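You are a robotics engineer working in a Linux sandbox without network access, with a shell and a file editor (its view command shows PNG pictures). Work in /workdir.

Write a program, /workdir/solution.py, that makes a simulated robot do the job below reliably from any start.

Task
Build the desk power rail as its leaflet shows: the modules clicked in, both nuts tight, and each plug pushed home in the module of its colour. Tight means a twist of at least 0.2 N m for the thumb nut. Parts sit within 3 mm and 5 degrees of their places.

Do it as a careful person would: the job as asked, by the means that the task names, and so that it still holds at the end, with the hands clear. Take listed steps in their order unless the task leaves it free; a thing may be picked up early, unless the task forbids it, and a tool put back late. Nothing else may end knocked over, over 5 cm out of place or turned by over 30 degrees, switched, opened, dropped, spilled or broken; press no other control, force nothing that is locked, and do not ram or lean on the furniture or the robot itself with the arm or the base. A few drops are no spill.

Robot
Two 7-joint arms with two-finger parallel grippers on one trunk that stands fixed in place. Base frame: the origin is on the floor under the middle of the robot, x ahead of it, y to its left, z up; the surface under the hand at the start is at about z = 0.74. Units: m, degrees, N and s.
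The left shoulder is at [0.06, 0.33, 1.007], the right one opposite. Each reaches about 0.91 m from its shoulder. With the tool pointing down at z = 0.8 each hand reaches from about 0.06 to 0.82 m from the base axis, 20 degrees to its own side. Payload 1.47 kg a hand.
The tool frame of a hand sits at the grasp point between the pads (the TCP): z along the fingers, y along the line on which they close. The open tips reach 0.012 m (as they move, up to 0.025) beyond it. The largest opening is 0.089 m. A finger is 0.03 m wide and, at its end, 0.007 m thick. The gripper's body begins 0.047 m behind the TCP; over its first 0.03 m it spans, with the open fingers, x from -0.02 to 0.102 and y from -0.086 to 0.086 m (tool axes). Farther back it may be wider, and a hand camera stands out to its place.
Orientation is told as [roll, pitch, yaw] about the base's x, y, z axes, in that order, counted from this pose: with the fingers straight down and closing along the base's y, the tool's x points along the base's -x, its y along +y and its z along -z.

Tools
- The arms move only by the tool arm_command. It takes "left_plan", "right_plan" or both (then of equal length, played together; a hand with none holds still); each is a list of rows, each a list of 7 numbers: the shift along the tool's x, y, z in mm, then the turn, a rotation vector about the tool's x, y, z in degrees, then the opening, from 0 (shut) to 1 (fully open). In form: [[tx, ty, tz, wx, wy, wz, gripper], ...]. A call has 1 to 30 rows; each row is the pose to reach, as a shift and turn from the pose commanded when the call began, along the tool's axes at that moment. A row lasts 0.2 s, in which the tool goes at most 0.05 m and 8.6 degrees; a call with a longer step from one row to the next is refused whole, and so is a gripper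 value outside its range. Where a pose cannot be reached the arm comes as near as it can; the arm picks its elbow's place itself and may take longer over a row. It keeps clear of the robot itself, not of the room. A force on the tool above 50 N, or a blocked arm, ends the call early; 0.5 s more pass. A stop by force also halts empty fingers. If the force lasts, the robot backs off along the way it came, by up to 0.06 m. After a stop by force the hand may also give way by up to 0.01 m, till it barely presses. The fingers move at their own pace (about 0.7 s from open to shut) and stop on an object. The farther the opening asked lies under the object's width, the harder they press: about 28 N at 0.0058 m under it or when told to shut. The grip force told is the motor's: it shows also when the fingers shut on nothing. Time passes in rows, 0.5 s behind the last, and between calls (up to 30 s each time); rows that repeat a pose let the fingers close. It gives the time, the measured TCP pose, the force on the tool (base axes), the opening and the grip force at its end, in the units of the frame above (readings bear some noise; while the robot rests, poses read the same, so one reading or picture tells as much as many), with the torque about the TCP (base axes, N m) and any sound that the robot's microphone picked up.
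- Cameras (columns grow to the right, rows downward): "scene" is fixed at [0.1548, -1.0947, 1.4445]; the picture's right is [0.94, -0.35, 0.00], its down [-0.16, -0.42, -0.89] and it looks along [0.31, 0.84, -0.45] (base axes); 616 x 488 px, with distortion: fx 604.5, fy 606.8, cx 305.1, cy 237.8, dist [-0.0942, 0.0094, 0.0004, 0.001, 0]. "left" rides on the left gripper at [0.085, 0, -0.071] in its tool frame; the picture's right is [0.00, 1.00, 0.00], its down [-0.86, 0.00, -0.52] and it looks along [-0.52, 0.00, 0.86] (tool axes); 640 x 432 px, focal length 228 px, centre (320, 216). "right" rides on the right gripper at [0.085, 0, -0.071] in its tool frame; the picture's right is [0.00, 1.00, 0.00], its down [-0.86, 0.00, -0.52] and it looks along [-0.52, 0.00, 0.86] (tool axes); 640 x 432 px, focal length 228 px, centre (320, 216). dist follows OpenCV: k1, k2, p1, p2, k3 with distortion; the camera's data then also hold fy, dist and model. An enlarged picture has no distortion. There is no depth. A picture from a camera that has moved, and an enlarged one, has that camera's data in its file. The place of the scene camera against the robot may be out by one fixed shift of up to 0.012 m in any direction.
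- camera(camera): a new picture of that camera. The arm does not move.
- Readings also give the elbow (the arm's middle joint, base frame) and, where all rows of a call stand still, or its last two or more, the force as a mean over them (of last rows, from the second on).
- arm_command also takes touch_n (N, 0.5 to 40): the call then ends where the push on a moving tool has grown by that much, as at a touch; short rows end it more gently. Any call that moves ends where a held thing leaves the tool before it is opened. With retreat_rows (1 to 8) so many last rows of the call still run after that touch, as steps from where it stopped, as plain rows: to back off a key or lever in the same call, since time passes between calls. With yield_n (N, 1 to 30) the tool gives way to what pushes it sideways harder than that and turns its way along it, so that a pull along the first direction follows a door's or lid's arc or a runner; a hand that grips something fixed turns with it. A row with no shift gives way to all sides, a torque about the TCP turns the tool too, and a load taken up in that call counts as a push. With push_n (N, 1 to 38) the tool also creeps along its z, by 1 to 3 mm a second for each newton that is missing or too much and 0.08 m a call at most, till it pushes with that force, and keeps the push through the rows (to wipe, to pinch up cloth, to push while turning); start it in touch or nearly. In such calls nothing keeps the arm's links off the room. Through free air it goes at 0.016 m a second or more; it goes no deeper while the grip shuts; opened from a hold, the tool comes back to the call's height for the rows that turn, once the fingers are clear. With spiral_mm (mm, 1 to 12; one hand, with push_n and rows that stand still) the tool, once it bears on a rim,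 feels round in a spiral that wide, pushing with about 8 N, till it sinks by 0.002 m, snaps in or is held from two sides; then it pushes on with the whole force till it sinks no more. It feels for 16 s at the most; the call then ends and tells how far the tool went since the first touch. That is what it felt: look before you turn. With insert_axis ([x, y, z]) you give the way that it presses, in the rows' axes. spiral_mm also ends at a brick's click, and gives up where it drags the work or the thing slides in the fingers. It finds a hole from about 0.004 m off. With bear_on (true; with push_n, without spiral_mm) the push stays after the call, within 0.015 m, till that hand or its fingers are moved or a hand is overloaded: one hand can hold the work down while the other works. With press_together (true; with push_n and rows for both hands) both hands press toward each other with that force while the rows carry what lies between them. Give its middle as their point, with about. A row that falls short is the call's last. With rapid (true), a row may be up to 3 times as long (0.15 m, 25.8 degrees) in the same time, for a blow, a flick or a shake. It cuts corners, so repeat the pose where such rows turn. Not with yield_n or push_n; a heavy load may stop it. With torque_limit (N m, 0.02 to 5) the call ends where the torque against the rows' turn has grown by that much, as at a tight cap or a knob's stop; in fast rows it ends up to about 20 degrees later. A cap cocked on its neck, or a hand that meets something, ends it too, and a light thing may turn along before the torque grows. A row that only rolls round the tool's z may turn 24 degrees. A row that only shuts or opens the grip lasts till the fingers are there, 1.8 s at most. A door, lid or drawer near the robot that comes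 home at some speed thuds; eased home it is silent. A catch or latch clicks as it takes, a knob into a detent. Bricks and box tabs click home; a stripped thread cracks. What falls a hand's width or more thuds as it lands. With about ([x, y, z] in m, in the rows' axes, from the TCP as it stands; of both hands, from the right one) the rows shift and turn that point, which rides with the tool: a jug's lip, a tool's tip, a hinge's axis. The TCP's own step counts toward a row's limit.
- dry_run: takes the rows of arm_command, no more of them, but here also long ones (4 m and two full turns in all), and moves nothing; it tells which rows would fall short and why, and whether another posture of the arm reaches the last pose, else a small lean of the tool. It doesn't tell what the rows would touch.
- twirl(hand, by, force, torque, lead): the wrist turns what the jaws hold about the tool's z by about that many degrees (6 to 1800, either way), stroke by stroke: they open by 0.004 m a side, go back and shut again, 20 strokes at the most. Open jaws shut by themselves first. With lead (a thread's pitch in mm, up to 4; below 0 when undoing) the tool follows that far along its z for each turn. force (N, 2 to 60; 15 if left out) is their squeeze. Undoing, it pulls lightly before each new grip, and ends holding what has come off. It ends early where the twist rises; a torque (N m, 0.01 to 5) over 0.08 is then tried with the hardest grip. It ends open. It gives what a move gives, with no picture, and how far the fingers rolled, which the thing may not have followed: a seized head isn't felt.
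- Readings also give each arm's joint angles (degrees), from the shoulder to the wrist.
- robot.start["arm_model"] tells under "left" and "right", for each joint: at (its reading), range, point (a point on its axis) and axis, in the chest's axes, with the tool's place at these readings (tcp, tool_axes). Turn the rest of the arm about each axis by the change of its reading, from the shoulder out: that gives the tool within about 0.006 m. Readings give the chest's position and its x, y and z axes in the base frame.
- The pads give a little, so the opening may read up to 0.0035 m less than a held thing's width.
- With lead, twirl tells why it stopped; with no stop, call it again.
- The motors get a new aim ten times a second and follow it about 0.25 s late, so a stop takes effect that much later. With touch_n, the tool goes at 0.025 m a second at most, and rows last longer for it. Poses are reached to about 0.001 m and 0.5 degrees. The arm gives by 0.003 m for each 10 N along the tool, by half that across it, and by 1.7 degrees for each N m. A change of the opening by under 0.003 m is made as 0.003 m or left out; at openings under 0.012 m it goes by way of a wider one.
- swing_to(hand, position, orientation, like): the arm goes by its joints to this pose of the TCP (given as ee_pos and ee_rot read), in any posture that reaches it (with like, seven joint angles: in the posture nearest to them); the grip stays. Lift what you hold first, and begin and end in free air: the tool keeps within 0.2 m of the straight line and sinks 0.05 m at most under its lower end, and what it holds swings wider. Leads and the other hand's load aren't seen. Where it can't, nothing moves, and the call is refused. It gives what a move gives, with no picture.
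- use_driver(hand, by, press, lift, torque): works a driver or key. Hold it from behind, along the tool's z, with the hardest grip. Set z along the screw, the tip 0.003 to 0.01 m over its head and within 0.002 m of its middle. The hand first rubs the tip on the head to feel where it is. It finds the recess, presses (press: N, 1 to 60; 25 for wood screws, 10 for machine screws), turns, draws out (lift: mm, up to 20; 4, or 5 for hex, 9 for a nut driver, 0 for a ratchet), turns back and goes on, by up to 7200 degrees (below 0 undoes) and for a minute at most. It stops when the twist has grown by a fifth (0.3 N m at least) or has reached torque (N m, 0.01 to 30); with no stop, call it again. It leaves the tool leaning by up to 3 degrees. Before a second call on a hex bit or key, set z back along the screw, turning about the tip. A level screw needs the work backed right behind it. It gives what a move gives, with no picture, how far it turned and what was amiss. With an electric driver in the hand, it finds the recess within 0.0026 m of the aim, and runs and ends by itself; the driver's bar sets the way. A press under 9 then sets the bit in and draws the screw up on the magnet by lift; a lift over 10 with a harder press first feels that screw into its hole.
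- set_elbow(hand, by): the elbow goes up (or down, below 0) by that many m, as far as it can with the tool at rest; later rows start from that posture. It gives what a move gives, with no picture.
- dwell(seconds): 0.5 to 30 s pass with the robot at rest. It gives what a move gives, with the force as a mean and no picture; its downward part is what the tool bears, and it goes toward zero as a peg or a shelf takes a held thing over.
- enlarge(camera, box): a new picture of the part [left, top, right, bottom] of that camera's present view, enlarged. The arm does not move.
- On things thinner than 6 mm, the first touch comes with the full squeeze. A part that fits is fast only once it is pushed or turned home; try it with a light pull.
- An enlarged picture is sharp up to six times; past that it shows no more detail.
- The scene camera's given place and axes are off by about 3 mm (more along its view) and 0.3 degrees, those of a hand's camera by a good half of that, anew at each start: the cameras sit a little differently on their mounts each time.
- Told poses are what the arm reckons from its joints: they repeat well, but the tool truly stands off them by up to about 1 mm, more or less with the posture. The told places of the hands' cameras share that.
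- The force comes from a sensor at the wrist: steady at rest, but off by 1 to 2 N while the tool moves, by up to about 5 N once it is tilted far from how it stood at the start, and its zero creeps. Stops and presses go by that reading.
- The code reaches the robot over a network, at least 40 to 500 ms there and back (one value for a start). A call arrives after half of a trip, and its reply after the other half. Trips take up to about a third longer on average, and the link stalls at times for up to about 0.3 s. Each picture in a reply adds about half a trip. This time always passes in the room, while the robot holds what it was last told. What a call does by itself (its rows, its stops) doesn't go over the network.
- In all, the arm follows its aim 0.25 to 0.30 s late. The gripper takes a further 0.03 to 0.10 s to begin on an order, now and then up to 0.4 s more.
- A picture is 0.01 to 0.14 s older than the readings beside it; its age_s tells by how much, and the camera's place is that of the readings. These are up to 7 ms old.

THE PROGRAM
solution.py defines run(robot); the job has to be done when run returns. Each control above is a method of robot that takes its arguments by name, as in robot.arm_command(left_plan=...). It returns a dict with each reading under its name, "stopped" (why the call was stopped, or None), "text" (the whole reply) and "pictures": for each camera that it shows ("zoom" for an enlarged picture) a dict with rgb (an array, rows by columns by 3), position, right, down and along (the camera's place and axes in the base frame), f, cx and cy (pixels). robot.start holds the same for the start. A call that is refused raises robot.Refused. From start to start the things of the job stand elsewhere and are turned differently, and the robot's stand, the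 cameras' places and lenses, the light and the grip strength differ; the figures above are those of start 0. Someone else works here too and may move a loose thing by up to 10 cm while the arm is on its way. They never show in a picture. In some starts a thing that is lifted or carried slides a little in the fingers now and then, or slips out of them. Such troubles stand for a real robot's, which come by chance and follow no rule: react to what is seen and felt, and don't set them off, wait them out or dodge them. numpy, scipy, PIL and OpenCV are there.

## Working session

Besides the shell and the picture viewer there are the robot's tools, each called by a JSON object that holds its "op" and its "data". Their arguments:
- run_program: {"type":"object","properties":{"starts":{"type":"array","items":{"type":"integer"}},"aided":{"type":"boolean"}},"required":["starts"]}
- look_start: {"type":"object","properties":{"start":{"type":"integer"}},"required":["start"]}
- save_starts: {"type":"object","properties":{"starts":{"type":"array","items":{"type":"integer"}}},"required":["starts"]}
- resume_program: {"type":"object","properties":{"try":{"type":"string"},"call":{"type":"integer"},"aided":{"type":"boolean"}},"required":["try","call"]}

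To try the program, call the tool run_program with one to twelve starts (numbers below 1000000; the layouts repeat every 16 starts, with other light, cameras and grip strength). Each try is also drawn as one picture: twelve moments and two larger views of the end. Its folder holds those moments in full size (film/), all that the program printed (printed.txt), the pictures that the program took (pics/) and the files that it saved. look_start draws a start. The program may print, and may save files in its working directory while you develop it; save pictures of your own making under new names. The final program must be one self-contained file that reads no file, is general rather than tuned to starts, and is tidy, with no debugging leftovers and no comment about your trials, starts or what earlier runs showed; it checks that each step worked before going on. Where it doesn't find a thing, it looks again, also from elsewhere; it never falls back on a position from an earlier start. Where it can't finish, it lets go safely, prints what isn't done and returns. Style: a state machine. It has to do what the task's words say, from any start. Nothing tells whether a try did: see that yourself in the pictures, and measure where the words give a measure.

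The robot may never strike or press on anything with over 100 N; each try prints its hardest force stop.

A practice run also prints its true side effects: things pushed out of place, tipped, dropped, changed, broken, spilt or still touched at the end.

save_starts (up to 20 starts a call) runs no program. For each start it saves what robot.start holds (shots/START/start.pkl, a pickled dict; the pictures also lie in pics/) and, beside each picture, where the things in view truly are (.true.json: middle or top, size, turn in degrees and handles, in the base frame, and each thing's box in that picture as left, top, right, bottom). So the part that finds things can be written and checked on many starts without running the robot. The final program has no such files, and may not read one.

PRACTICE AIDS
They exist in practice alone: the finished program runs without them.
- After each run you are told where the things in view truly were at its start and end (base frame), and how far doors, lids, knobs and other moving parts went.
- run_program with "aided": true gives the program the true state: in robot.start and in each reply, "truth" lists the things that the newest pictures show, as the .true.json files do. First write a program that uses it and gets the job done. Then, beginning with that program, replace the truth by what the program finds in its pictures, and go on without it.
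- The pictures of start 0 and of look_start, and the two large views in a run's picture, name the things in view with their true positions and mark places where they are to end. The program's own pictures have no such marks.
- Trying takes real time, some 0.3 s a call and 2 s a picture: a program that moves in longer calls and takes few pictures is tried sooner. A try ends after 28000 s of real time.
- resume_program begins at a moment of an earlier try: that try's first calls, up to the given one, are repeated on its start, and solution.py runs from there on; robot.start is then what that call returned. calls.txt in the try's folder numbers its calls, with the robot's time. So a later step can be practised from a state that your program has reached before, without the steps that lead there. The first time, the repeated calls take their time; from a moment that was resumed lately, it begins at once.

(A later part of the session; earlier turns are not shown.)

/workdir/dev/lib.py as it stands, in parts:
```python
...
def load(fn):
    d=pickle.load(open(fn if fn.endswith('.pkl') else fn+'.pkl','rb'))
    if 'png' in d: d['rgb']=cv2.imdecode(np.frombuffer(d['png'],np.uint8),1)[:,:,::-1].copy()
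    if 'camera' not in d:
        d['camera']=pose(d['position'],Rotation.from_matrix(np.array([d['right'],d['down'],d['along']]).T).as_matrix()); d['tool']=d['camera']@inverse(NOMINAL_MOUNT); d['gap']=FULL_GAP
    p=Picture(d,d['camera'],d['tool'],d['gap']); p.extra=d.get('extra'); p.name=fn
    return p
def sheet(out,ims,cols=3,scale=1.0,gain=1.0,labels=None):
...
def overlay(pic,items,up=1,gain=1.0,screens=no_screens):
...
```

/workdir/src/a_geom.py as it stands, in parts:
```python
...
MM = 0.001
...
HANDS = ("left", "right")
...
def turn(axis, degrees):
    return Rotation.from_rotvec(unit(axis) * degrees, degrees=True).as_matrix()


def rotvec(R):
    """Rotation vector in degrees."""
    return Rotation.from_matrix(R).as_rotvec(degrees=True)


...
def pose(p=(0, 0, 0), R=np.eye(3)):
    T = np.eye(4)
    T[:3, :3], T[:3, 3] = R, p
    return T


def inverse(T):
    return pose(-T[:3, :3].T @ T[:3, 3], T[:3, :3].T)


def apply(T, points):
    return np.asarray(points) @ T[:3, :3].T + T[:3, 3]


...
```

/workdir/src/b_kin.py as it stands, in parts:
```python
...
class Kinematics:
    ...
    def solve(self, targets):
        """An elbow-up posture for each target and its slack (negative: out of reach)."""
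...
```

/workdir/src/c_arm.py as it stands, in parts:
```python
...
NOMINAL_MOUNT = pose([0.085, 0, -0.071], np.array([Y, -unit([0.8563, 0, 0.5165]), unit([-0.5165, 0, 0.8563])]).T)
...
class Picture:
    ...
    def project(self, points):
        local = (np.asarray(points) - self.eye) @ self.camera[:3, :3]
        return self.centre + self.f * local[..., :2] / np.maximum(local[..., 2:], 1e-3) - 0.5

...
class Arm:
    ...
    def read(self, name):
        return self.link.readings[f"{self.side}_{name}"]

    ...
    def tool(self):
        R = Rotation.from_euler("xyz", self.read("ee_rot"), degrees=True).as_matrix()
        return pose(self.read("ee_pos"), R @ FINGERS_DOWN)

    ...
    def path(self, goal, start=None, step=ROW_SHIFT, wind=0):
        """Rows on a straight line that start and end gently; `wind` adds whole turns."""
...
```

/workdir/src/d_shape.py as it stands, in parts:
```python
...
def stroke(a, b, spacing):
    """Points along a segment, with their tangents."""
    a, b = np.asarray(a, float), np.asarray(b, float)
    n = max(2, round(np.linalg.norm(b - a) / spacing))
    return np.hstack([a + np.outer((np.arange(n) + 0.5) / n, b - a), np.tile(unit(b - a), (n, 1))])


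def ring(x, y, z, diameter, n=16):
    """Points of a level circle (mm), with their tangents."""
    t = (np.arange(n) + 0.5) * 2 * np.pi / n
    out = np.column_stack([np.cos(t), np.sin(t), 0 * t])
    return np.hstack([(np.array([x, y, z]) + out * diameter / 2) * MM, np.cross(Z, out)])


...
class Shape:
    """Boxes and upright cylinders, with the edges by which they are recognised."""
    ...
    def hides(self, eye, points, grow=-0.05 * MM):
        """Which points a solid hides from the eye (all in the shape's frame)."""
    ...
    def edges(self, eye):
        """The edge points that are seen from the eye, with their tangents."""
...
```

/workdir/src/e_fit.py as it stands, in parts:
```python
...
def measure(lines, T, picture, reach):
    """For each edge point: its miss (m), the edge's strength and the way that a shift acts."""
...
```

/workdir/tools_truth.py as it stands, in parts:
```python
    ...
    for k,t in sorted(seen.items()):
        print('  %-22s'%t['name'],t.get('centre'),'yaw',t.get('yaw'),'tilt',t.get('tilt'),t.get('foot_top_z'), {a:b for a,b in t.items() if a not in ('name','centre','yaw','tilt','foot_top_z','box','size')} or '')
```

View /workdir/view/a.png

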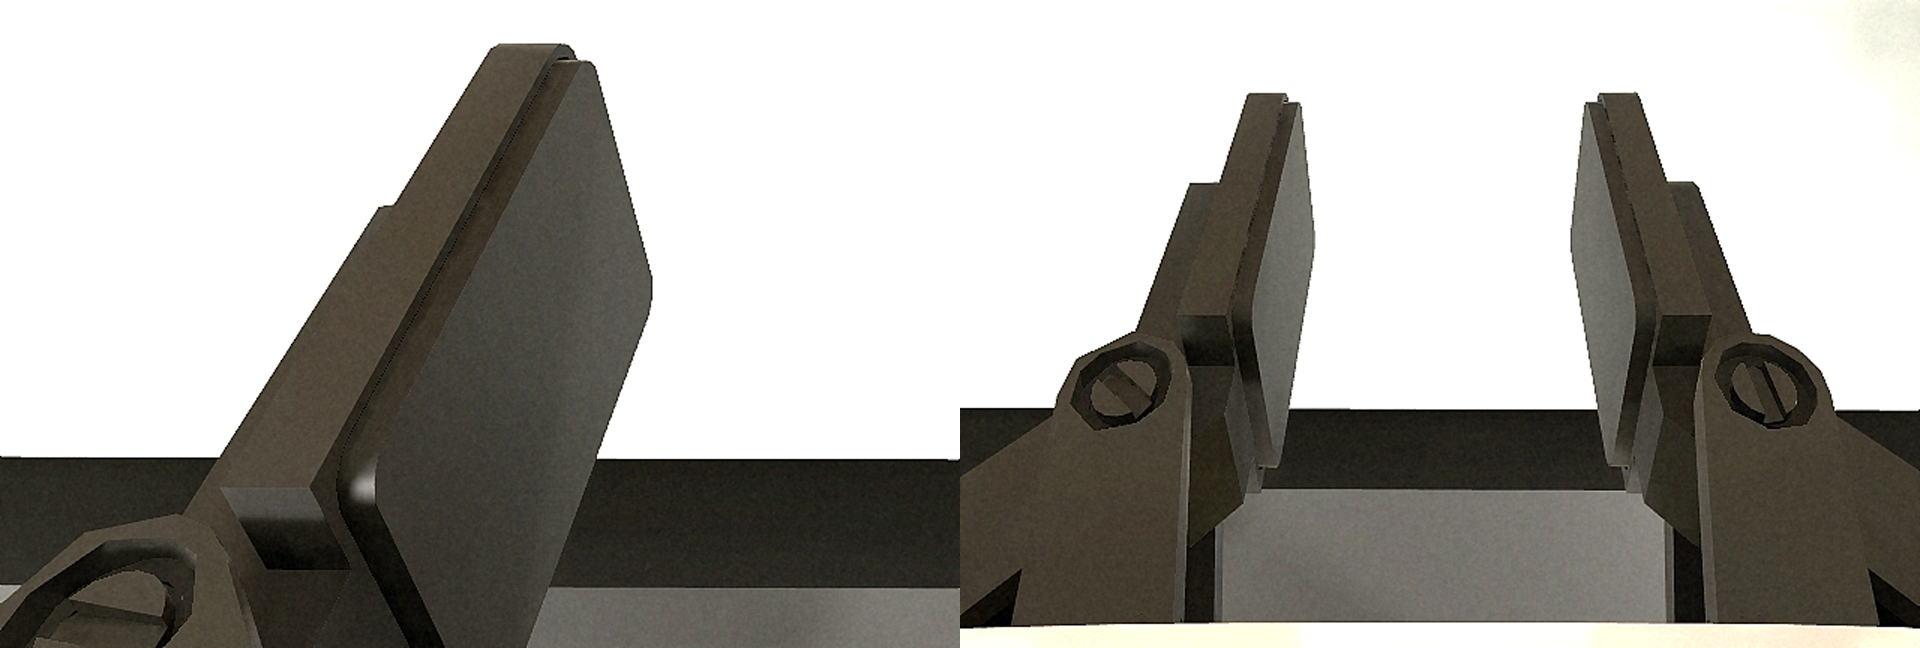

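```bash
cd /workdir; cat >> dev/lib.py <<'E'
def all_lines(shape,eye):
    h=shape.hides; shape.hides=lambda e,p,g=0: np.zeros(len(p),bool)
    l=shape.edges(eye); shape.hides=h
    return l
def bundle(make,par,free,inst,reaches=(1.2,0.8,0.6,0.5,0.5,0.4,0.4),screens=no_screens,verbose=True,psig=3.0):
    """inst: list of dict(pics,T,leeway,prior)"""
    par=dict(par); par0=dict(par)
    for reach in np.array(reaches)*MM:
        sh=make(**par); pert=[make(**{**par,k:par[k]+1e-4}) for k in free]
        H=np.eye(len(free))/psig**2; g=np.array([par0[k]-par[k] for k in free])/psig**2; back=[]; sc=[]
        for I in inst:
            T=I['T']; Js=[];Ms=[];Ws=[];F=[]
            for p in I['pics']:
                eye=apply(inverse(T),p.eye); L=all_lines(sh,eye)
                P=apply(T,L[:,:3]); uv=p.project(P)
                keep=~sh.hides(eye,L[:,:3])&((uv>4)&(uv<p.size-5)).all(1)
                for s,S,m in screens(p): keep&=~s.hides(apply(inverse(S),p.eye),apply(inverse(S),P),m)
                if keep.sum()<3: continue
                miss,st,ways,ln=measure(L[keep],T,p,reach)
                D=[]
                for q in pert:
                    L2=all_lines(q,eye)
                    D.append((((L2[keep,:3]-L[keep,:3])@T[:3,:3].T)*ways).sum(1)/1e-4 if len(L2)==len(L) else np.zeros(keep.sum()))
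                lev=(L[keep,:3]-sh.middle)@T[:3,:3].T
                Js.append(np.column_stack([ways,np.cross(lev,ways)]+D)); Ms.append(miss); Ws.append(ln*st/(1+(miss/(0.5*reach))**2)**2/(1.5*reach)**2)
                F.append((st*np.exp(-(miss/0.36/MM)**2)@ln/ln.sum()))
            J=np.vstack(Js);M=np.concatenate(Ms);W=np.concatenate(Ws); I['score']=np.mean(F)
            A=(J.T*W)@J; b=(J.T*W)@M
            lw=np.array(I.get('leeway',[20]*3+[40]*3))*np.repeat([MM,np.pi/180],3); S=I.get('prior',T)
            drift=np.concatenate([apply(S,sh.middle)-apply(T,sh.middle),np.radians(rotvec(S[:3,:3]@T[:3,:3].T))])
            A[:6,:6]+=np.diag(1/lw**2); b[:6]+=drift/lw**2
            Ai=np.linalg.inv(A[:6,:6]); H+=A[6:,6:]-A[6:,:6]@Ai@A[:6,6:]; g+=b[6:]-A[6:,:6]@Ai@b[:6]; back.append((Ai,A[:6,6:],b[:6]))
        d=np.linalg.solve(H,g)
        for k,x in zip(free,d): par[k]+=x
        for I,(Ai,B,b) in zip(inst,back):
            step=Ai@(b-B@d); T=I['T']; R=Rotation.from_rotvec(step[3:]).as_matrix()@T[:3,:3]
            I['T']=pose(apply(T,sh.middle)+step[:3]-R@sh.middle,R)
    if verbose: print({k:(round(float(par[k]),2),round(float(s),2)) for k,s in zip(free,np.sqrt(np.diag(np.linalg.inv(H))))},'score %.2f'%np.mean([I['score'] for I in inst]))
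    return par
RUNS=sorted(glob.glob('/workdir/runs/00[67]_*/'))
E
cat > dev/t4.py <<'E'
exec(open('/workdir/dev/lib.py').read())
def make(px=15,pz=11,bx=16,bt=6,cz=11.3,py=0,g=44.4):
    m=[]
    for s in (-1,1):
        P=lambda x,y,z: np.array([x,s*(g+y),z])*MM
        m+=[stroke(P(bx,bt,-2),P(bx,bt,8),0.8*MM),stroke(P(15.3,2.8,cz),P(15.3,5.4,cz),0.3*MM),
            stroke(P(-11,py,pz),P(11,py,pz),1.5*MM),stroke(P(-px,py,-10),P(-px,py,7),1.2*MM)]
    return Shape([box(1,1,(-60,-59))],marks=m,outlined=False)
inst=[]
for d in RUNS:
    for h in HANDS:
        pics=[load(d+f'fing_{h}_{k}') for k in 'ab']
        for p in pics: p.camera=NOMINAL_MOUNT
        T,s=fit(make(),pose(),pics,WIDE,leeway=[2,2,2,.2,.2,.2])
        inst.append(dict(pics=pics,T=T,prior=pose(),leeway=[1.2,1.2,1.2,.12,.12,.12],name=d[-8:]+h))
par=bundle(make,dict(px=15,pz=11,bx=16,bt=6,cz=11.3,py=0),['px','pz','bx','bt','cz','py'],inst,psig=1.0)
for I in inst: print(I['name'],I['T'][:3,3]/MM,rotvec(I['T'][:3,:3]),round(I['score'],2))
print(np.mean([I['T'][:3,3]/MM for I in inst[::2]],0),np.mean([I['T'][:3,3]/MM for I in inst[1::2]],0))
sheet('a',[overlay(p,[(make(**par),I['T'])],gain=1.5) for I in inst[2:5:2] for p in I['pics']],2)
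E
python3 dev/t4.py
```

```text
{'px': (14.86, 0.75), 'pz': (10.91, 0.64), 'bx': (16.55, 0.79), 'bt': (6.5, 0.6), 'cz': (10.46, 0.43), 'py': (0.08, 0.34)} score 0.82
_start0/left [ 0.981  -0.4578 -1.8365] [-0.0142  0.0109  0.0254] 0.83
_start0/right [-1.3201  0.8449 -0.2335] [-0.0487 -0.0142  0.0306] 0.88
start18/left [1.0086 0.3484 0.4976] [-0.0337  0.0116  0.034 ] 0.93
start18/right [-2.1929 -1.2966 -0.7176] [-0.0009 -0.0218  0.0165] 0.85
start21/left [-0.0866 -0.2491  0.0617] [ 0.037  -0.0006 -0.0326] 0.9
start21/right [ 0.6274  0.4828 -0.1193] [-0.0257  0.0062  0.0192] 0.45
start25/left [-1.5348  0.4375  2.2952] [ 0.0025 -0.0166 -0.0096] 0.84
start25/right [-0.2901  0.136   0.8024] [-0.0325 -0.0035  0.0292] 0.9
start26/left [ 1.2836 -1.1882 -0.4462] [-0.0083  0.0141  0.0323] 0.86
start26/right [ 1.805   0.3932 -0.9013] [ 0.02    0.0192 -0.0311] 0.8
start28/left [1.5791 1.3939 1.1832] [-0.012   0.0161 -0.005 ] 0.92
start28/right [ 0.8288 -1.6452 -1.0187] [0.0093 0.01   0.0161] 0.91
start30/left [-1.9036 -1.4759  0.3261] [ 0.0073 -0.0198  0.0199] 0.89
start30/right [-1.1241  0.5001 -1.2427] [ 0.0079 -0.0112 -0.0163] 0.44
[ 0.1896 -0.1702  0.2973] [-0.238  -0.0835 -0.4901]
```

```bash
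cd /workdir; cat >> dev/t4.py <<'E'
sheet('a',[overlay(p,[(make(**par),I['T'])],gain=1.5) for I in (inst[5],inst[13]) for p in I['pics']],2)
E
python3 dev/t4.py >/dev/null
```

```text
(no output)
```

View /workdir/view/a.png

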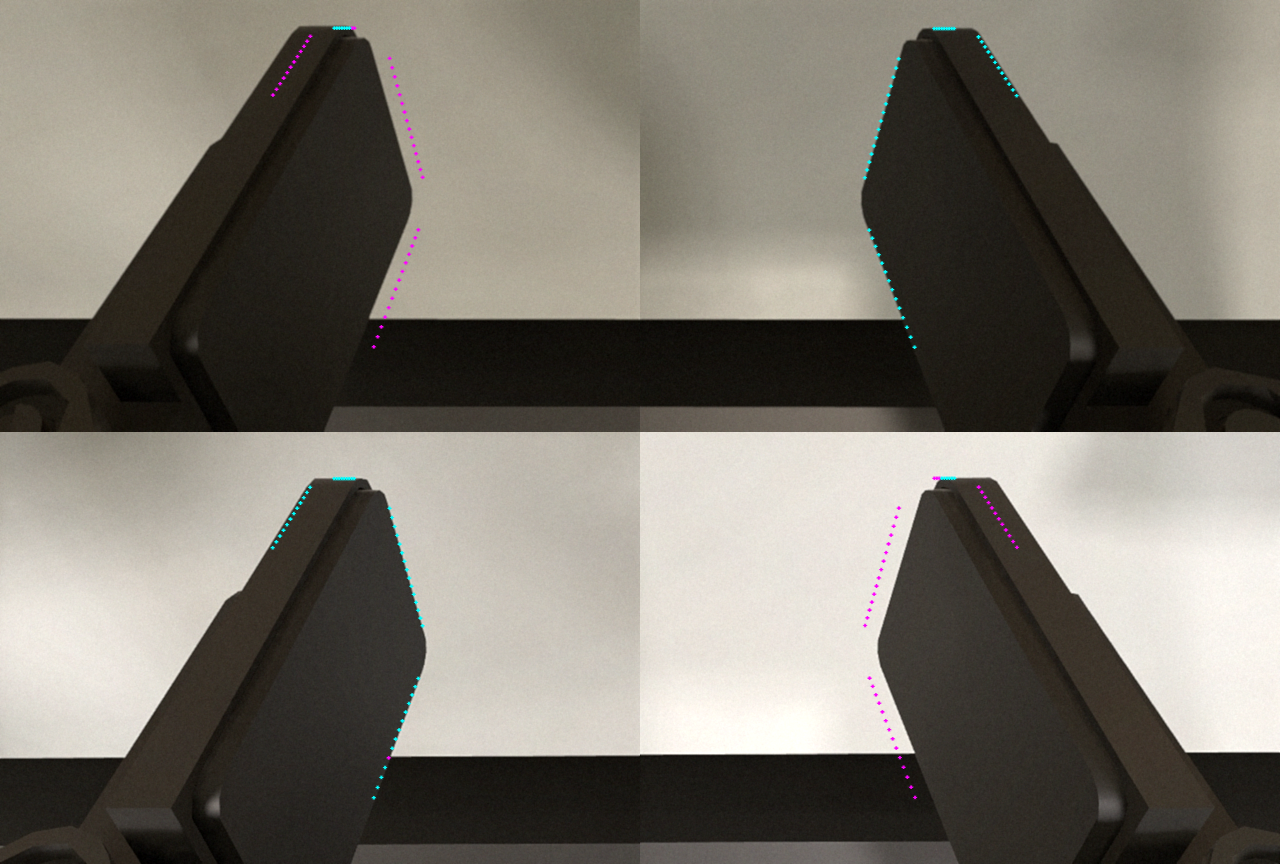

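```bash
cd /workdir; cat >> dev/lib.py <<'E'
def finger_marks(px=15,pz=11,bx=16.3,bt=6.4,cz=10.6,py=0,g=44.4):
    m=[]
    for s in (-1,1):
        P=lambda x,y,z: np.array([x,s*(g+y),z])*MM
        m+=[stroke(P(bx,bt,-2),P(bx,bt,8),0.5*MM),stroke(P(15.3,2.8,cz),P(15.3,5.4,cz),0.15*MM),
            stroke(P(-11,py,pz),P(11,py,pz),1.0*MM),stroke(P(-px,py,-8),P(-px,py,7),0.8*MM)]
    return Shape([box(1,1,(-60,-59))],marks=m,outlined=False)
_mounts={}
def mount_of(d,h):
    if (d,h) not in _mounts:
        pics=[load(d+f'fing_{h}_{k}') for k in 'ab']
        for p in pics: p.camera=NOMINAL_MOUNT
        T,s=max((fit(finger_marks(),pose(NOMINAL_MOUNT[:3,2]*k*MM),pics,WIDE+FINE,leeway=[5,5,5,.15,.15,.15]) for k in (-3,0,3)),key=lambda x:x[1])
        _mounts[d,h]=(inverse(T)@NOMINAL_MOUNT,T,s,pics)
    return _mounts[d,h]
def cload(f):
    p=load(f); h='left' if 'left' in os.path.basename(f) else 'right'
    p.camera=p.tool@mount_of(os.path.dirname(f)+'/',h)[0]; p.hand=h
    return p
E
cat > dev/t5.py <<'E'
exec(open('/workdir/dev/lib.py').read())
inst=[dict(pics=mount_of(d,h)[3],T=mount_of(d,h)[1],prior=pose(),leeway=[1.5,1.5,1.5,.12,.12,.12],name=d[-8:]+h) for d in RUNS for h in HANDS]
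par=bundle(finger_marks,dict(px=15,pz=11,bx=16.3,bt=6.4,cz=10.6,py=0),['pz','bx','bt','cz'],inst,psig=1.0)
for I in inst: print(I['name'],I['T'][:3,3]/MM@NOMINAL_MOUNT[:3,:3],round(I['score'],2))
def module(w=11.1,wf=9.6,L=22.5,l=20,h=28,hs=21,hf=9):
    return Shape([box(2*wf,2*L,(0,hs)),box(2*w,2*l,(hf,h))])
faces=[np.eye(3),turn(Y,90),turn(Y,-90),turn(X,180)]
groups={'narrow':[], 'wide':[], 'block':[], 'nut':[]}
def block(w=17,L=22.5,h=22,d=7): return Shape([box(2*w,2*L,(0,h))],marks=[ring(0,0,h,d)])
def nut(D=25.4,h=15,hc=5,dc=14,d=6): return Shape(drums=[box(D,D,(hc,h)),box(dc,dc,(0,hc))],marks=[ring(0,0,h,d),ring(0,0,0,d)])
def wide(w=22.3,wf=21,L=22.5,l=20,h=28,hs=21,hf=9): return module(w,wf,L,l,h,hs,hf)
mk={'narrow':module,'wide':wide,'block':block,'nut':nut}
for d in RUNS:
    for f in sorted(glob.glob(d+'part*_0.pkl')):
        pics=[cload(f),cload(f.replace('_0.pkl','_1.pkl'))]; t=pics[0].extra
        if t.get('tilt') not in (0,90,180) or 'switch' in t['name']: continue
        g='nut' if 'nut' in t['name'] else 'block' if 'block' in t['name'] else 'wide' if 'socket' in t['name'] else 'narrow' if 'module' in t['name'] else None
        if g is None or (g=='narrow' and t['foot_top_z'][1]-t['foot_top_z'][0]>0.03): continue
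        sh=mk[g](); best=[]
        for F in ([faces[0]] if t['tilt']==0 else [faces[3]] if t['tilt']==180 else faces[1:3]):
            R=turn(Z,t['yaw'])@F; T=pose(np.array(t['centre'])-R@sh.middle,R)
            best.append(fit(sh,T,pics,NEAR,leeway=[5,5,5,1,1,5]))
        T,s=max(best,key=lambda x:x[1])
        if s>0.3: groups[g].append(dict(pics=pics,T=T,t=t,name=f[-30:],alt=sorted(b[1] for b in best),d=d))
        else: print('bad',f,t['name'],s)
import inspect
out={}
for g,inst in groups.items():
    par={k:v.default for k,v in inspect.signature(mk[g]).parameters.items()}
    print(g,len(inst)); out[g]=bundle(mk[g],par,list(par),inst)
    sh=mk[g](**out[g])
    for I in inst: I['err']=(apply(I['T'],sh.middle)-I['t']['centre'])/MM
    print(' err mean',np.mean([I['err'] for I in inst],0),'sd',np.std([I['err'] for I in inst],0))
for d in RUNS:
    for h in HANDS:
        e=[I['err'] for g in groups.values() for I in g if I['d']==d and I['pics'][0].hand==h]
        print(d[-8:],h,len(e),np.mean(e,0),np.std(e,0), 'mount along',round(mount_of(d,h)[1][:3,3]/MM@NOMINAL_MOUNT[:3,2],2))
print([np.round(I['alt'],2).tolist() for I in groups['narrow'] if len(I['alt'])>1])
sheet('a',[overlay(p,[(mk[g](**out[g]),I['T'])]) for g in groups for I in groups[g][:1] for p in I['pics']]+[overlay(p,[(mk['narrow'](**out['narrow']),I['T'])]) for I in groups['narrow'][8:9] for p in I['pics'][:1]],3)
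E
time python3 dev/t5.py
```

```text
{'pz': (10.63, 0.35), 'bx': (16.35, 0.75), 'bt': (6.39, 0.56), 'cz': (9.81, 0.36)} score 0.94
_start0/left [-0.4925 -0.3393 -2.2585] 0.96
_start0/right [0.8694 0.8992 0.4717] 0.94
start18/left [ 0.3591 -1.5327 -0.148 ] 0.95
start18/right [-1.3021  1.9302  0.4603] 0.94
start21/left [-0.259  -0.3499  0.0761] 0.92
start21/right [-0.4389 -1.4177 -2.8284] 0.92
start25/left [ 0.4238 -0.3079  2.9602] 0.96
start25/right [ 0.1634 -0.5839  0.8923] 0.95
start26/left [-1.1795 -1.3068 -1.1521] 0.91
start26/right [ 0.3979 -1.5421 -1.8412] 0.9
start28/left [ 1.4021 -2.3794  0.1542] 0.94
start28/right [-1.6623 -0.6121 -1.3948] 0.95
start30/left [-1.4756  1.0896  1.2389] 0.93
start30/right [ 1.5135  0.636  -3.2307] 0.95
bad /workdir/runs/006_start0/part_right10_0.pkl audio module 0.18006847536824164
bad /workdir/runs/006_start0/part_right13_0.pkl network module 0.08178109034527455
bad /workdir/runs/006_start0/part_right15_0.pkl phone module 0.11969945708188288
bad /workdir/runs/007_start18/part_right13_0.pkl usb module 0.06667597117673081
bad /workdir/runs/007_start18/part_right15_0.pkl network module 0.061155681276326125
bad /workdir/runs/007_start25/part_right9_0.pkl blank module 0.13955879280536107
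bad /workdir/runs/007_start26/part_right11_0.pkl audio module 0.04374824146199868
bad /workdir/runs/007_start26/part_right12_0.pkl blank module 0.13056743298740828
bad /workdir/runs/007_start26/part_right13_0.pkl usb module 0.04061962995232458
bad /workdir/runs/007_start26/part_right14_0.pkl network module 0.06900523821766898
bad /workdir/runs/007_start28/part_right9_0.pkl audio module 0.1690357672847797
bad /workdir/runs/007_start30/part_right13_0.pkl blank module 0.0763500022373279
narrow 25
{'w': (11.05, 0.04), 'wf': (10.61, 0.06), 'L': (22.4, 0.02), 'l': (19.54, 0.03), 'h': (27.72, 0.04), 'hs': (21.5, 0.08), 'hf': (9.25, 0.04)} score 0.71
 err mean [-0.2344 -0.1921 -0.0223] sd [0.5608 0.4802 0.4952]
wide 16
{'w': (22.43, 0.03), 'wf': (20.9, 0.09), 'L': (22.58, 0.03), 'l': (19.74, 0.03), 'h': (27.47, 0.23), 'hs': (20.42, 0.25), 'hf': (8.2, 0.38)} score 0.59
 err mean [-0.2723  0.0447  0.2139] sd [0.58   0.621  0.5358]
block 14
{'w': (16.73, 0.02), 'L': (22.23, 0.03), 'h': (20.31, 0.21), 'd': (7.69, 0.07)} score 0.71
 err mean [-0.2955 -0.1234  0.218 ] sd [0.6278 0.661  0.6722]
nut 13
{'D': (24.96, 0.06), 'h': (14.91, 0.54), 'hc': (5.02, 0.5), 'dc': (13.79, 0.56), 'd': (6.51, 0.07)} score 0.74
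 err mean [-0.3353 -0.1503  0.2052] sd [0.5767 0.7323 0.5138]
_start0/ left 3 [-1.1845 -0.8012  0.2515] [0.0495 0.2381 0.544 ] mount along -2.75
_start0/ right 5 [-0.5459 -1.4781 -0.9853] [0.1111 0.1197 0.4045] mount along -0.04
start18/ left 4 [-0.4872 -0.3137  0.076 ] [0.2035 0.2404 0.2398] mount along -0.57
start18/ right 6 [-0.4027 -0.4984 -0.0092] [0.2735 0.1651 0.33  ] mount along -0.02
start21/ left 3 [ 0.3411 -0.6039  0.3649] [0.1351 0.2071 0.268 ] mount along -0.41
start21/ right 7 [-0.6408 -0.0378  0.2035] [0.332  0.2756 0.583 ] mount along -3.33
start25/ left 2 [0.4998 0.6587 0.6993] [0.1032 0.1299 0.2485] mount along 2.52
start25/ right 8 [-1.1446  0.3699  0.3652] [0.2395 0.4429 0.4865] mount along 0.41
start26/ left 2 [-0.2811  0.5907  0.5252] [0.1444 0.0199 0.536 ] mount along -1.6
start26/ right 6 [0.5487 0.2438 0.5871] [0.1434 0.2305 0.3055] mount along -2.31
start28/ left 4 [-0.0506  0.3619  0.2245] [0.17   0.1184 0.4712] mount along -0.3
start28/ right 7 [0.2151 0.2302 0.3627] [0.2697 0.254  0.3237] mount along -1.89
start30/ left 2 [-0.4438  0.7763 -0.4479] [0.0227 0.0824 0.2201] mount along 0.82
start30/ right 9 [ 0.0454 -0.3539 -0.1604] [0.3354 0.2712 0.1526] mount along -3.73
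[[0.23, 0.56], [0.33, 0.5], [0.26, 0.42], [0.36, 0.59], [0.38, 0.51], [0.35, 0.45], [0.15, 0.39], [0.37, 0.54], [0.35, 0.49], [0.35, 0.46], [0.32, 0.54], [0.22, 0.46], [0.39, 0.58], [0.44, 0.53], [0.21, 0.46], [0.41, 0.56], [0.42, 0.61], [0.35, 0.55], [0.35, 0.62], [0.4, 0.56]]
real	0m7.239s
user	0m5.596s
sys	0m0.882s
```

```bash
cd /workdir && ls -la . src dev view runs && cat src/a_geom.py src/b_kin.py
```

```text
.:
total 56
drwxr-xr-x  9 agent agent  4096 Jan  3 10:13 .
drwxr-xr-x 22 root  root   4096 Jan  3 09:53 ..
drwxr-xr-x  2 agent agent  4096 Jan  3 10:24 dev
drwxr-xr-x  2 agent agent  4096 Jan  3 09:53 pics
drwxr-xr-x 13 agent agent  4096 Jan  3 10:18 runs
drwxr-xr-x 18 agent agent  4096 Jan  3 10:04 shots
-rw-r--r--  1 agent agent 15889 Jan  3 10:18 solution.py
drwxr-xr-x  2 agent agent  4096 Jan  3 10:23 src
drwxr-xr-x  3 agent agent  4096 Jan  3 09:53 start0
-rw-r--r--  1 agent agent   524 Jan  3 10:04 tools_truth.py
drwxr-xr-x  2 agent agent  4096 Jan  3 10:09 view

dev:
total 60
drwxr-xr-x 2 agent agent 4096 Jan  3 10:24 .
drwxr-xr-x 9 agent agent 4096 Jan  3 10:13 ..
-rw-r--r-- 1 agent agent 2583 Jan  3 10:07 base.py
-rw-r--r-- 1 agent agent  723 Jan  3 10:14 dbg.py
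-rw-r--r-- 1 agent agent 1209 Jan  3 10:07 e1.py
-rw-r--r-- 1 agent agent 1276 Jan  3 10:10 e2.py
-rw-r--r-- 1 agent agent 2827 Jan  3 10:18 e3.py
-rw-r--r-- 1 agent agent 5536 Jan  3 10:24 lib.py
-rw-r--r-- 1 agent agent 1167 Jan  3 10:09 mont.py
-rw-r--r-- 1 agent agent  801 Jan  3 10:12 t1.py
-rw-r--r-- 1 agent agent  702 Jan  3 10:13 t2.py
-rw-r--r-- 1 agent agent  910 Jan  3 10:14 t3.py
-rw-r--r-- 1 agent agent 1238 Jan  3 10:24 t4.py
-rw-r--r-- 1 agent agent 2844 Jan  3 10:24 t5.py

runs:
total 52
drwxr-xr-x 13 agent agent 4096 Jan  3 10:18 .
drwxr-xr-x  9 agent agent 4096 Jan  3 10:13 ..
drwxr-xr-x  4 agent agent 4096 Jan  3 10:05 002_start0
drwxr-xr-x  4 agent agent 4096 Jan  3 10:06 003_start0
drwxr-xr-x  4 agent agent 4096 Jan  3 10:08 004_start0
drwxr-xr-x  4 agent agent 4096 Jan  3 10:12 005_start0
drwxr-xr-x  4 agent agent 4096 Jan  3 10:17 006_start0
drwxr-xr-x  4 agent agent 4096 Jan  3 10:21 007_start18
drwxr-xr-x  4 agent agent 4096 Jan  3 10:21 007_start21
drwxr-xr-x  4 agent agent 4096 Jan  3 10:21 007_start25
drwxr-xr-x  4 agent agent 4096 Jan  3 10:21 007_start26
drwxr-xr-x  4 agent agent 4096 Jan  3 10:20 007_start28
drwxr-xr-x  4 agent agent 4096 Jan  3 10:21 007_start30

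src:
total 40
drwxr-xr-x 2 agent agent 4096 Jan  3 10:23 .
drwxr-xr-x 9 agent agent 4096 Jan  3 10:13 ..
-rw-r--r-- 1 agent agent 1729 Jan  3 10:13 a_geom.py
-rw-r--r-- 1 agent agent 3418 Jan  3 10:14 b_kin.py
-rw-r--r-- 1 agent agent 7229 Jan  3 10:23 c_arm.py
-rw-r--r-- 1 agent agent 4134 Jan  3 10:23 d_shape.py
-rw-r--r-- 1 agent agent 5418 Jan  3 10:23 e_fit.py

view:
total 37908
drwxr-xr-x 2 agent agent    4096 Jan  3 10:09 .
drwxr-xr-x 9 agent agent    4096 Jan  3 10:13 ..
-rw-r--r-- 1 agent agent 2926319 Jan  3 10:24 a.png
-rw-r--r-- 1 agent agent 1628653 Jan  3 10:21 b.png
-rw-r--r-- 1 agent agent 1336049 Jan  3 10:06 leaf_a.png
-rw-r--r-- 1 agent agent 2680703 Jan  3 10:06 leaf_b.png
-rw-r--r-- 1 agent agent 6148166 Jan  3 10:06 leaf_big.png
-rw-r--r-- 1 agent agent 2756284 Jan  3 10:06 leaf_c.png
-rw-r--r-- 1 agent agent 2140821 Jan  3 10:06 leaf_small.png
-rw-r--r-- 1 agent agent 1551738 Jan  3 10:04 left_0.png
-rw-r--r-- 1 agent agent 1453982 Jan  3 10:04 left_1.png
-rw-r--r-- 1 agent agent 1439571 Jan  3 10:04 left_2.png
-rw-r--r-- 1 agent agent 1560505 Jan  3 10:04 left_3.png
-rw-r--r-- 1 agent agent 1553747 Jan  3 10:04 right_0.png
-rw-r--r-- 1 agent agent 1365570 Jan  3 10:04 right_1.png
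-rw-r--r-- 1 agent agent 1450763 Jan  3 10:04 right_2.png
-rw-r--r-- 1 agent agent 1569528 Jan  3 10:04 right_3.png
-rw-r--r-- 1 agent agent 1871391 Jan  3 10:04 scene_0.png
-rw-r--r-- 1 agent agent 1773061 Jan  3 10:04 scene_1.png
-rw-r--r-- 1 agent agent 1773662 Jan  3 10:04 scene_2.png
-rw-r--r-- 1 agent agent 1793758 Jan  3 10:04 scene_3.png
import itertools

import cv2
import numpy as np
from scipy.spatial.transform import Rotation

MM = 0.001
X, Y, Z = np.eye(3)
HANDS = ("left", "right")
FINGERS_DOWN = np.diag([-1.0, 1.0, -1.0])


# ---------------------------------------------------------------- geometry

def unit(v):
    v = np.asarray(v, float)
    return v / np.linalg.norm(v, axis=-1, keepdims=True)


def turn(axis, degrees):
    return Rotation.from_rotvec(unit(axis) * degrees, degrees=True).as_matrix()


def rotvec(R):
    """Rotation vector in degrees."""
    return Rotation.from_matrix(R).as_rotvec(degrees=True)


def angle(a, b):
    """Angle between two directions in degrees."""
    return np.degrees(np.arccos(np.clip(unit(a) @ unit(b), -1, 1)))


def align(a, b):
    """The least rotation that takes direction a to direction b."""
    axis = np.cross(a, b)
    if np.linalg.norm(axis) < 1e-9:
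        return np.eye(3) if np.dot(a, b) > 0 else turn(np.cross(a, [0.6, 0.8, 0.01]), 180)
    return turn(axis, angle(a, b))


def pose(p=(0, 0, 0), R=np.eye(3)):
    T = np.eye(4)
    T[:3, :3], T[:3, 3] = R, p
    return T


def inverse(T):
    return pose(-T[:3, :3].T @ T[:3, 3], T[:3, :3].T)


def apply(T, points):
    return np.asarray(points) @ T[:3, :3].T + T[:3, 3]


def shifted(T, by):
    return pose(T[:3, 3] + by, T[:3, :3])


def apart(A, B):
    """Distance and angle between two poses."""
    return (np.linalg.norm(A[:3, 3] - B[:3, 3]),
            np.linalg.norm(rotvec(A[:3, :3].T @ B[:3, :3])))


def heading(T):
    return np.degrees(np.arctan2(T[1, 0], T[0, 0]))


def hand_down(yaw, lean=0.0):
    """Fingers down, leaning by `lean` so that the camera's side rises."""
    return turn(Z, yaw) @ FINGERS_DOWN @ turn(Y, lean)


# -------------------------------------------------------------- kinematics

class Kinematics:
    """One arm's chain, solved for many poses at once (angles in radians)."""

    def __init__(self, model, chest):
        self.q0 = np.radians(model["at"])
        self.low, self.high = np.radians(model["range"]).T
        self.axes = unit(np.array(model["axis"]) @ chest[:3, :3].T)
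        self.points = apply(chest, model["point"])
        self.tool = chest @ pose(model["tcp"], np.array(model["tool_axes"]).T)
        self.shoulder = self.points[0]

    def forward(self, q):
        """Tool rotations and places, and each joint's axis and point."""
        n = len(q)
        R, t = np.tile(np.eye(3), (n, 1, 1)), np.zeros((n, 3))
        axes, points = np.empty((n, 7, 3)), np.empty((n, 7, 3))
        for j, (a, p) in enumerate(zip(self.axes, self.points)):
            axes[:, j], points[:, j] = R @ a, R @ p + t
            K = np.cross(np.eye(3), a)
            d = (q[:, j] - self.q0[j])[:, None, None]
            R = R @ (np.eye(3) + np.sin(d) * K + (1 - np.cos(d)) * (K @ K))
            t = points[:, j] - R @ p
        return R @ self.tool[:3, :3], R @ self.tool[:3, 3] + t, axes, points

    def converge(self, targets, q, rounds, settle=0.3):
        """Damped least squares that draws the elbow upward; gives joints and misses."""
        q = q.copy()
        for _ in range(rounds + 1):
            R, t, axes, points = self.forward(q)
            spin = Rotation.from_matrix(targets[:, :3, :3] @ R.transpose(0, 2, 1)).as_rotvec()
            miss = np.hstack([targets[:, :3, 3] - t, 0.2 * spin])
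            J = np.concatenate([np.cross(axes, t[:, None] - points), 0.2 * axes], axis=2)
            size = np.linalg.norm(miss, axis=1)
            damping = (1e-5 + 0.05 * size ** 2)[:, None, None] * np.eye(6)
            pull = np.zeros_like(q)
            pull[:, 2] = -settle * q[:, 2]
            rest = miss - np.einsum("njk,nj->nk", J, pull)
            step = pull + (J @ np.linalg.solve(J.transpose(0, 2, 1) @ J + damping, rest[..., None]))[..., 0]
            step *= np.minimum(1, 0.5 / (np.abs(step).max(axis=1, keepdims=True) + 1e-9))
            q[:, :6] = np.clip(q + step, self.low, self.high)[:, :6]
            q[:, 6] += step[:, 6]
        return q, size

    def slack(self, q):
        """Least room left to a joint's end or to the stretched arm, in degrees."""
        ends = np.degrees(np.minimum(q - self.low, self.high - q)).min(axis=1)
        points = self.forward(q)[3]
        span = np.linalg.norm(points[:, 4] - self.shoulder, axis=1)
        return np.minimum(ends, (0.648 - span) / MM)

    def solve(self, targets):
        """An elbow-up posture for each target and its slack (negative: out of reach)."""
        targets = np.asarray(targets)
        wrist = targets[:, :3, 3] - 0.25 * targets[:, :3, 2] - self.shoulder
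        q = np.tile(np.radians([0.0, 10, 0, 80, 0, 70, 0]), (len(targets), 1))
        q[:, 0] = np.arctan2(wrist[:, 1], wrist[:, 0]) * self.axes[0][2]
        R = self.forward(q)[0]
        twist = Rotation.from_matrix(R.transpose(0, 2, 1) @ targets[:, :3, :3]).as_quat()
        q[:, 6] += 2 * np.arctan2(twist[:, 2], twist[:, 3]) * np.sign(self.axes[6] @ self.tool[:3, 2])
        q, miss = self.converge(targets, q, 25)
        q[:, 6] = (q[:, 6] + np.pi) % (2 * np.pi) - np.pi
        return q, np.where(miss < 1 * MM, self.slack(q), -1.0)
```

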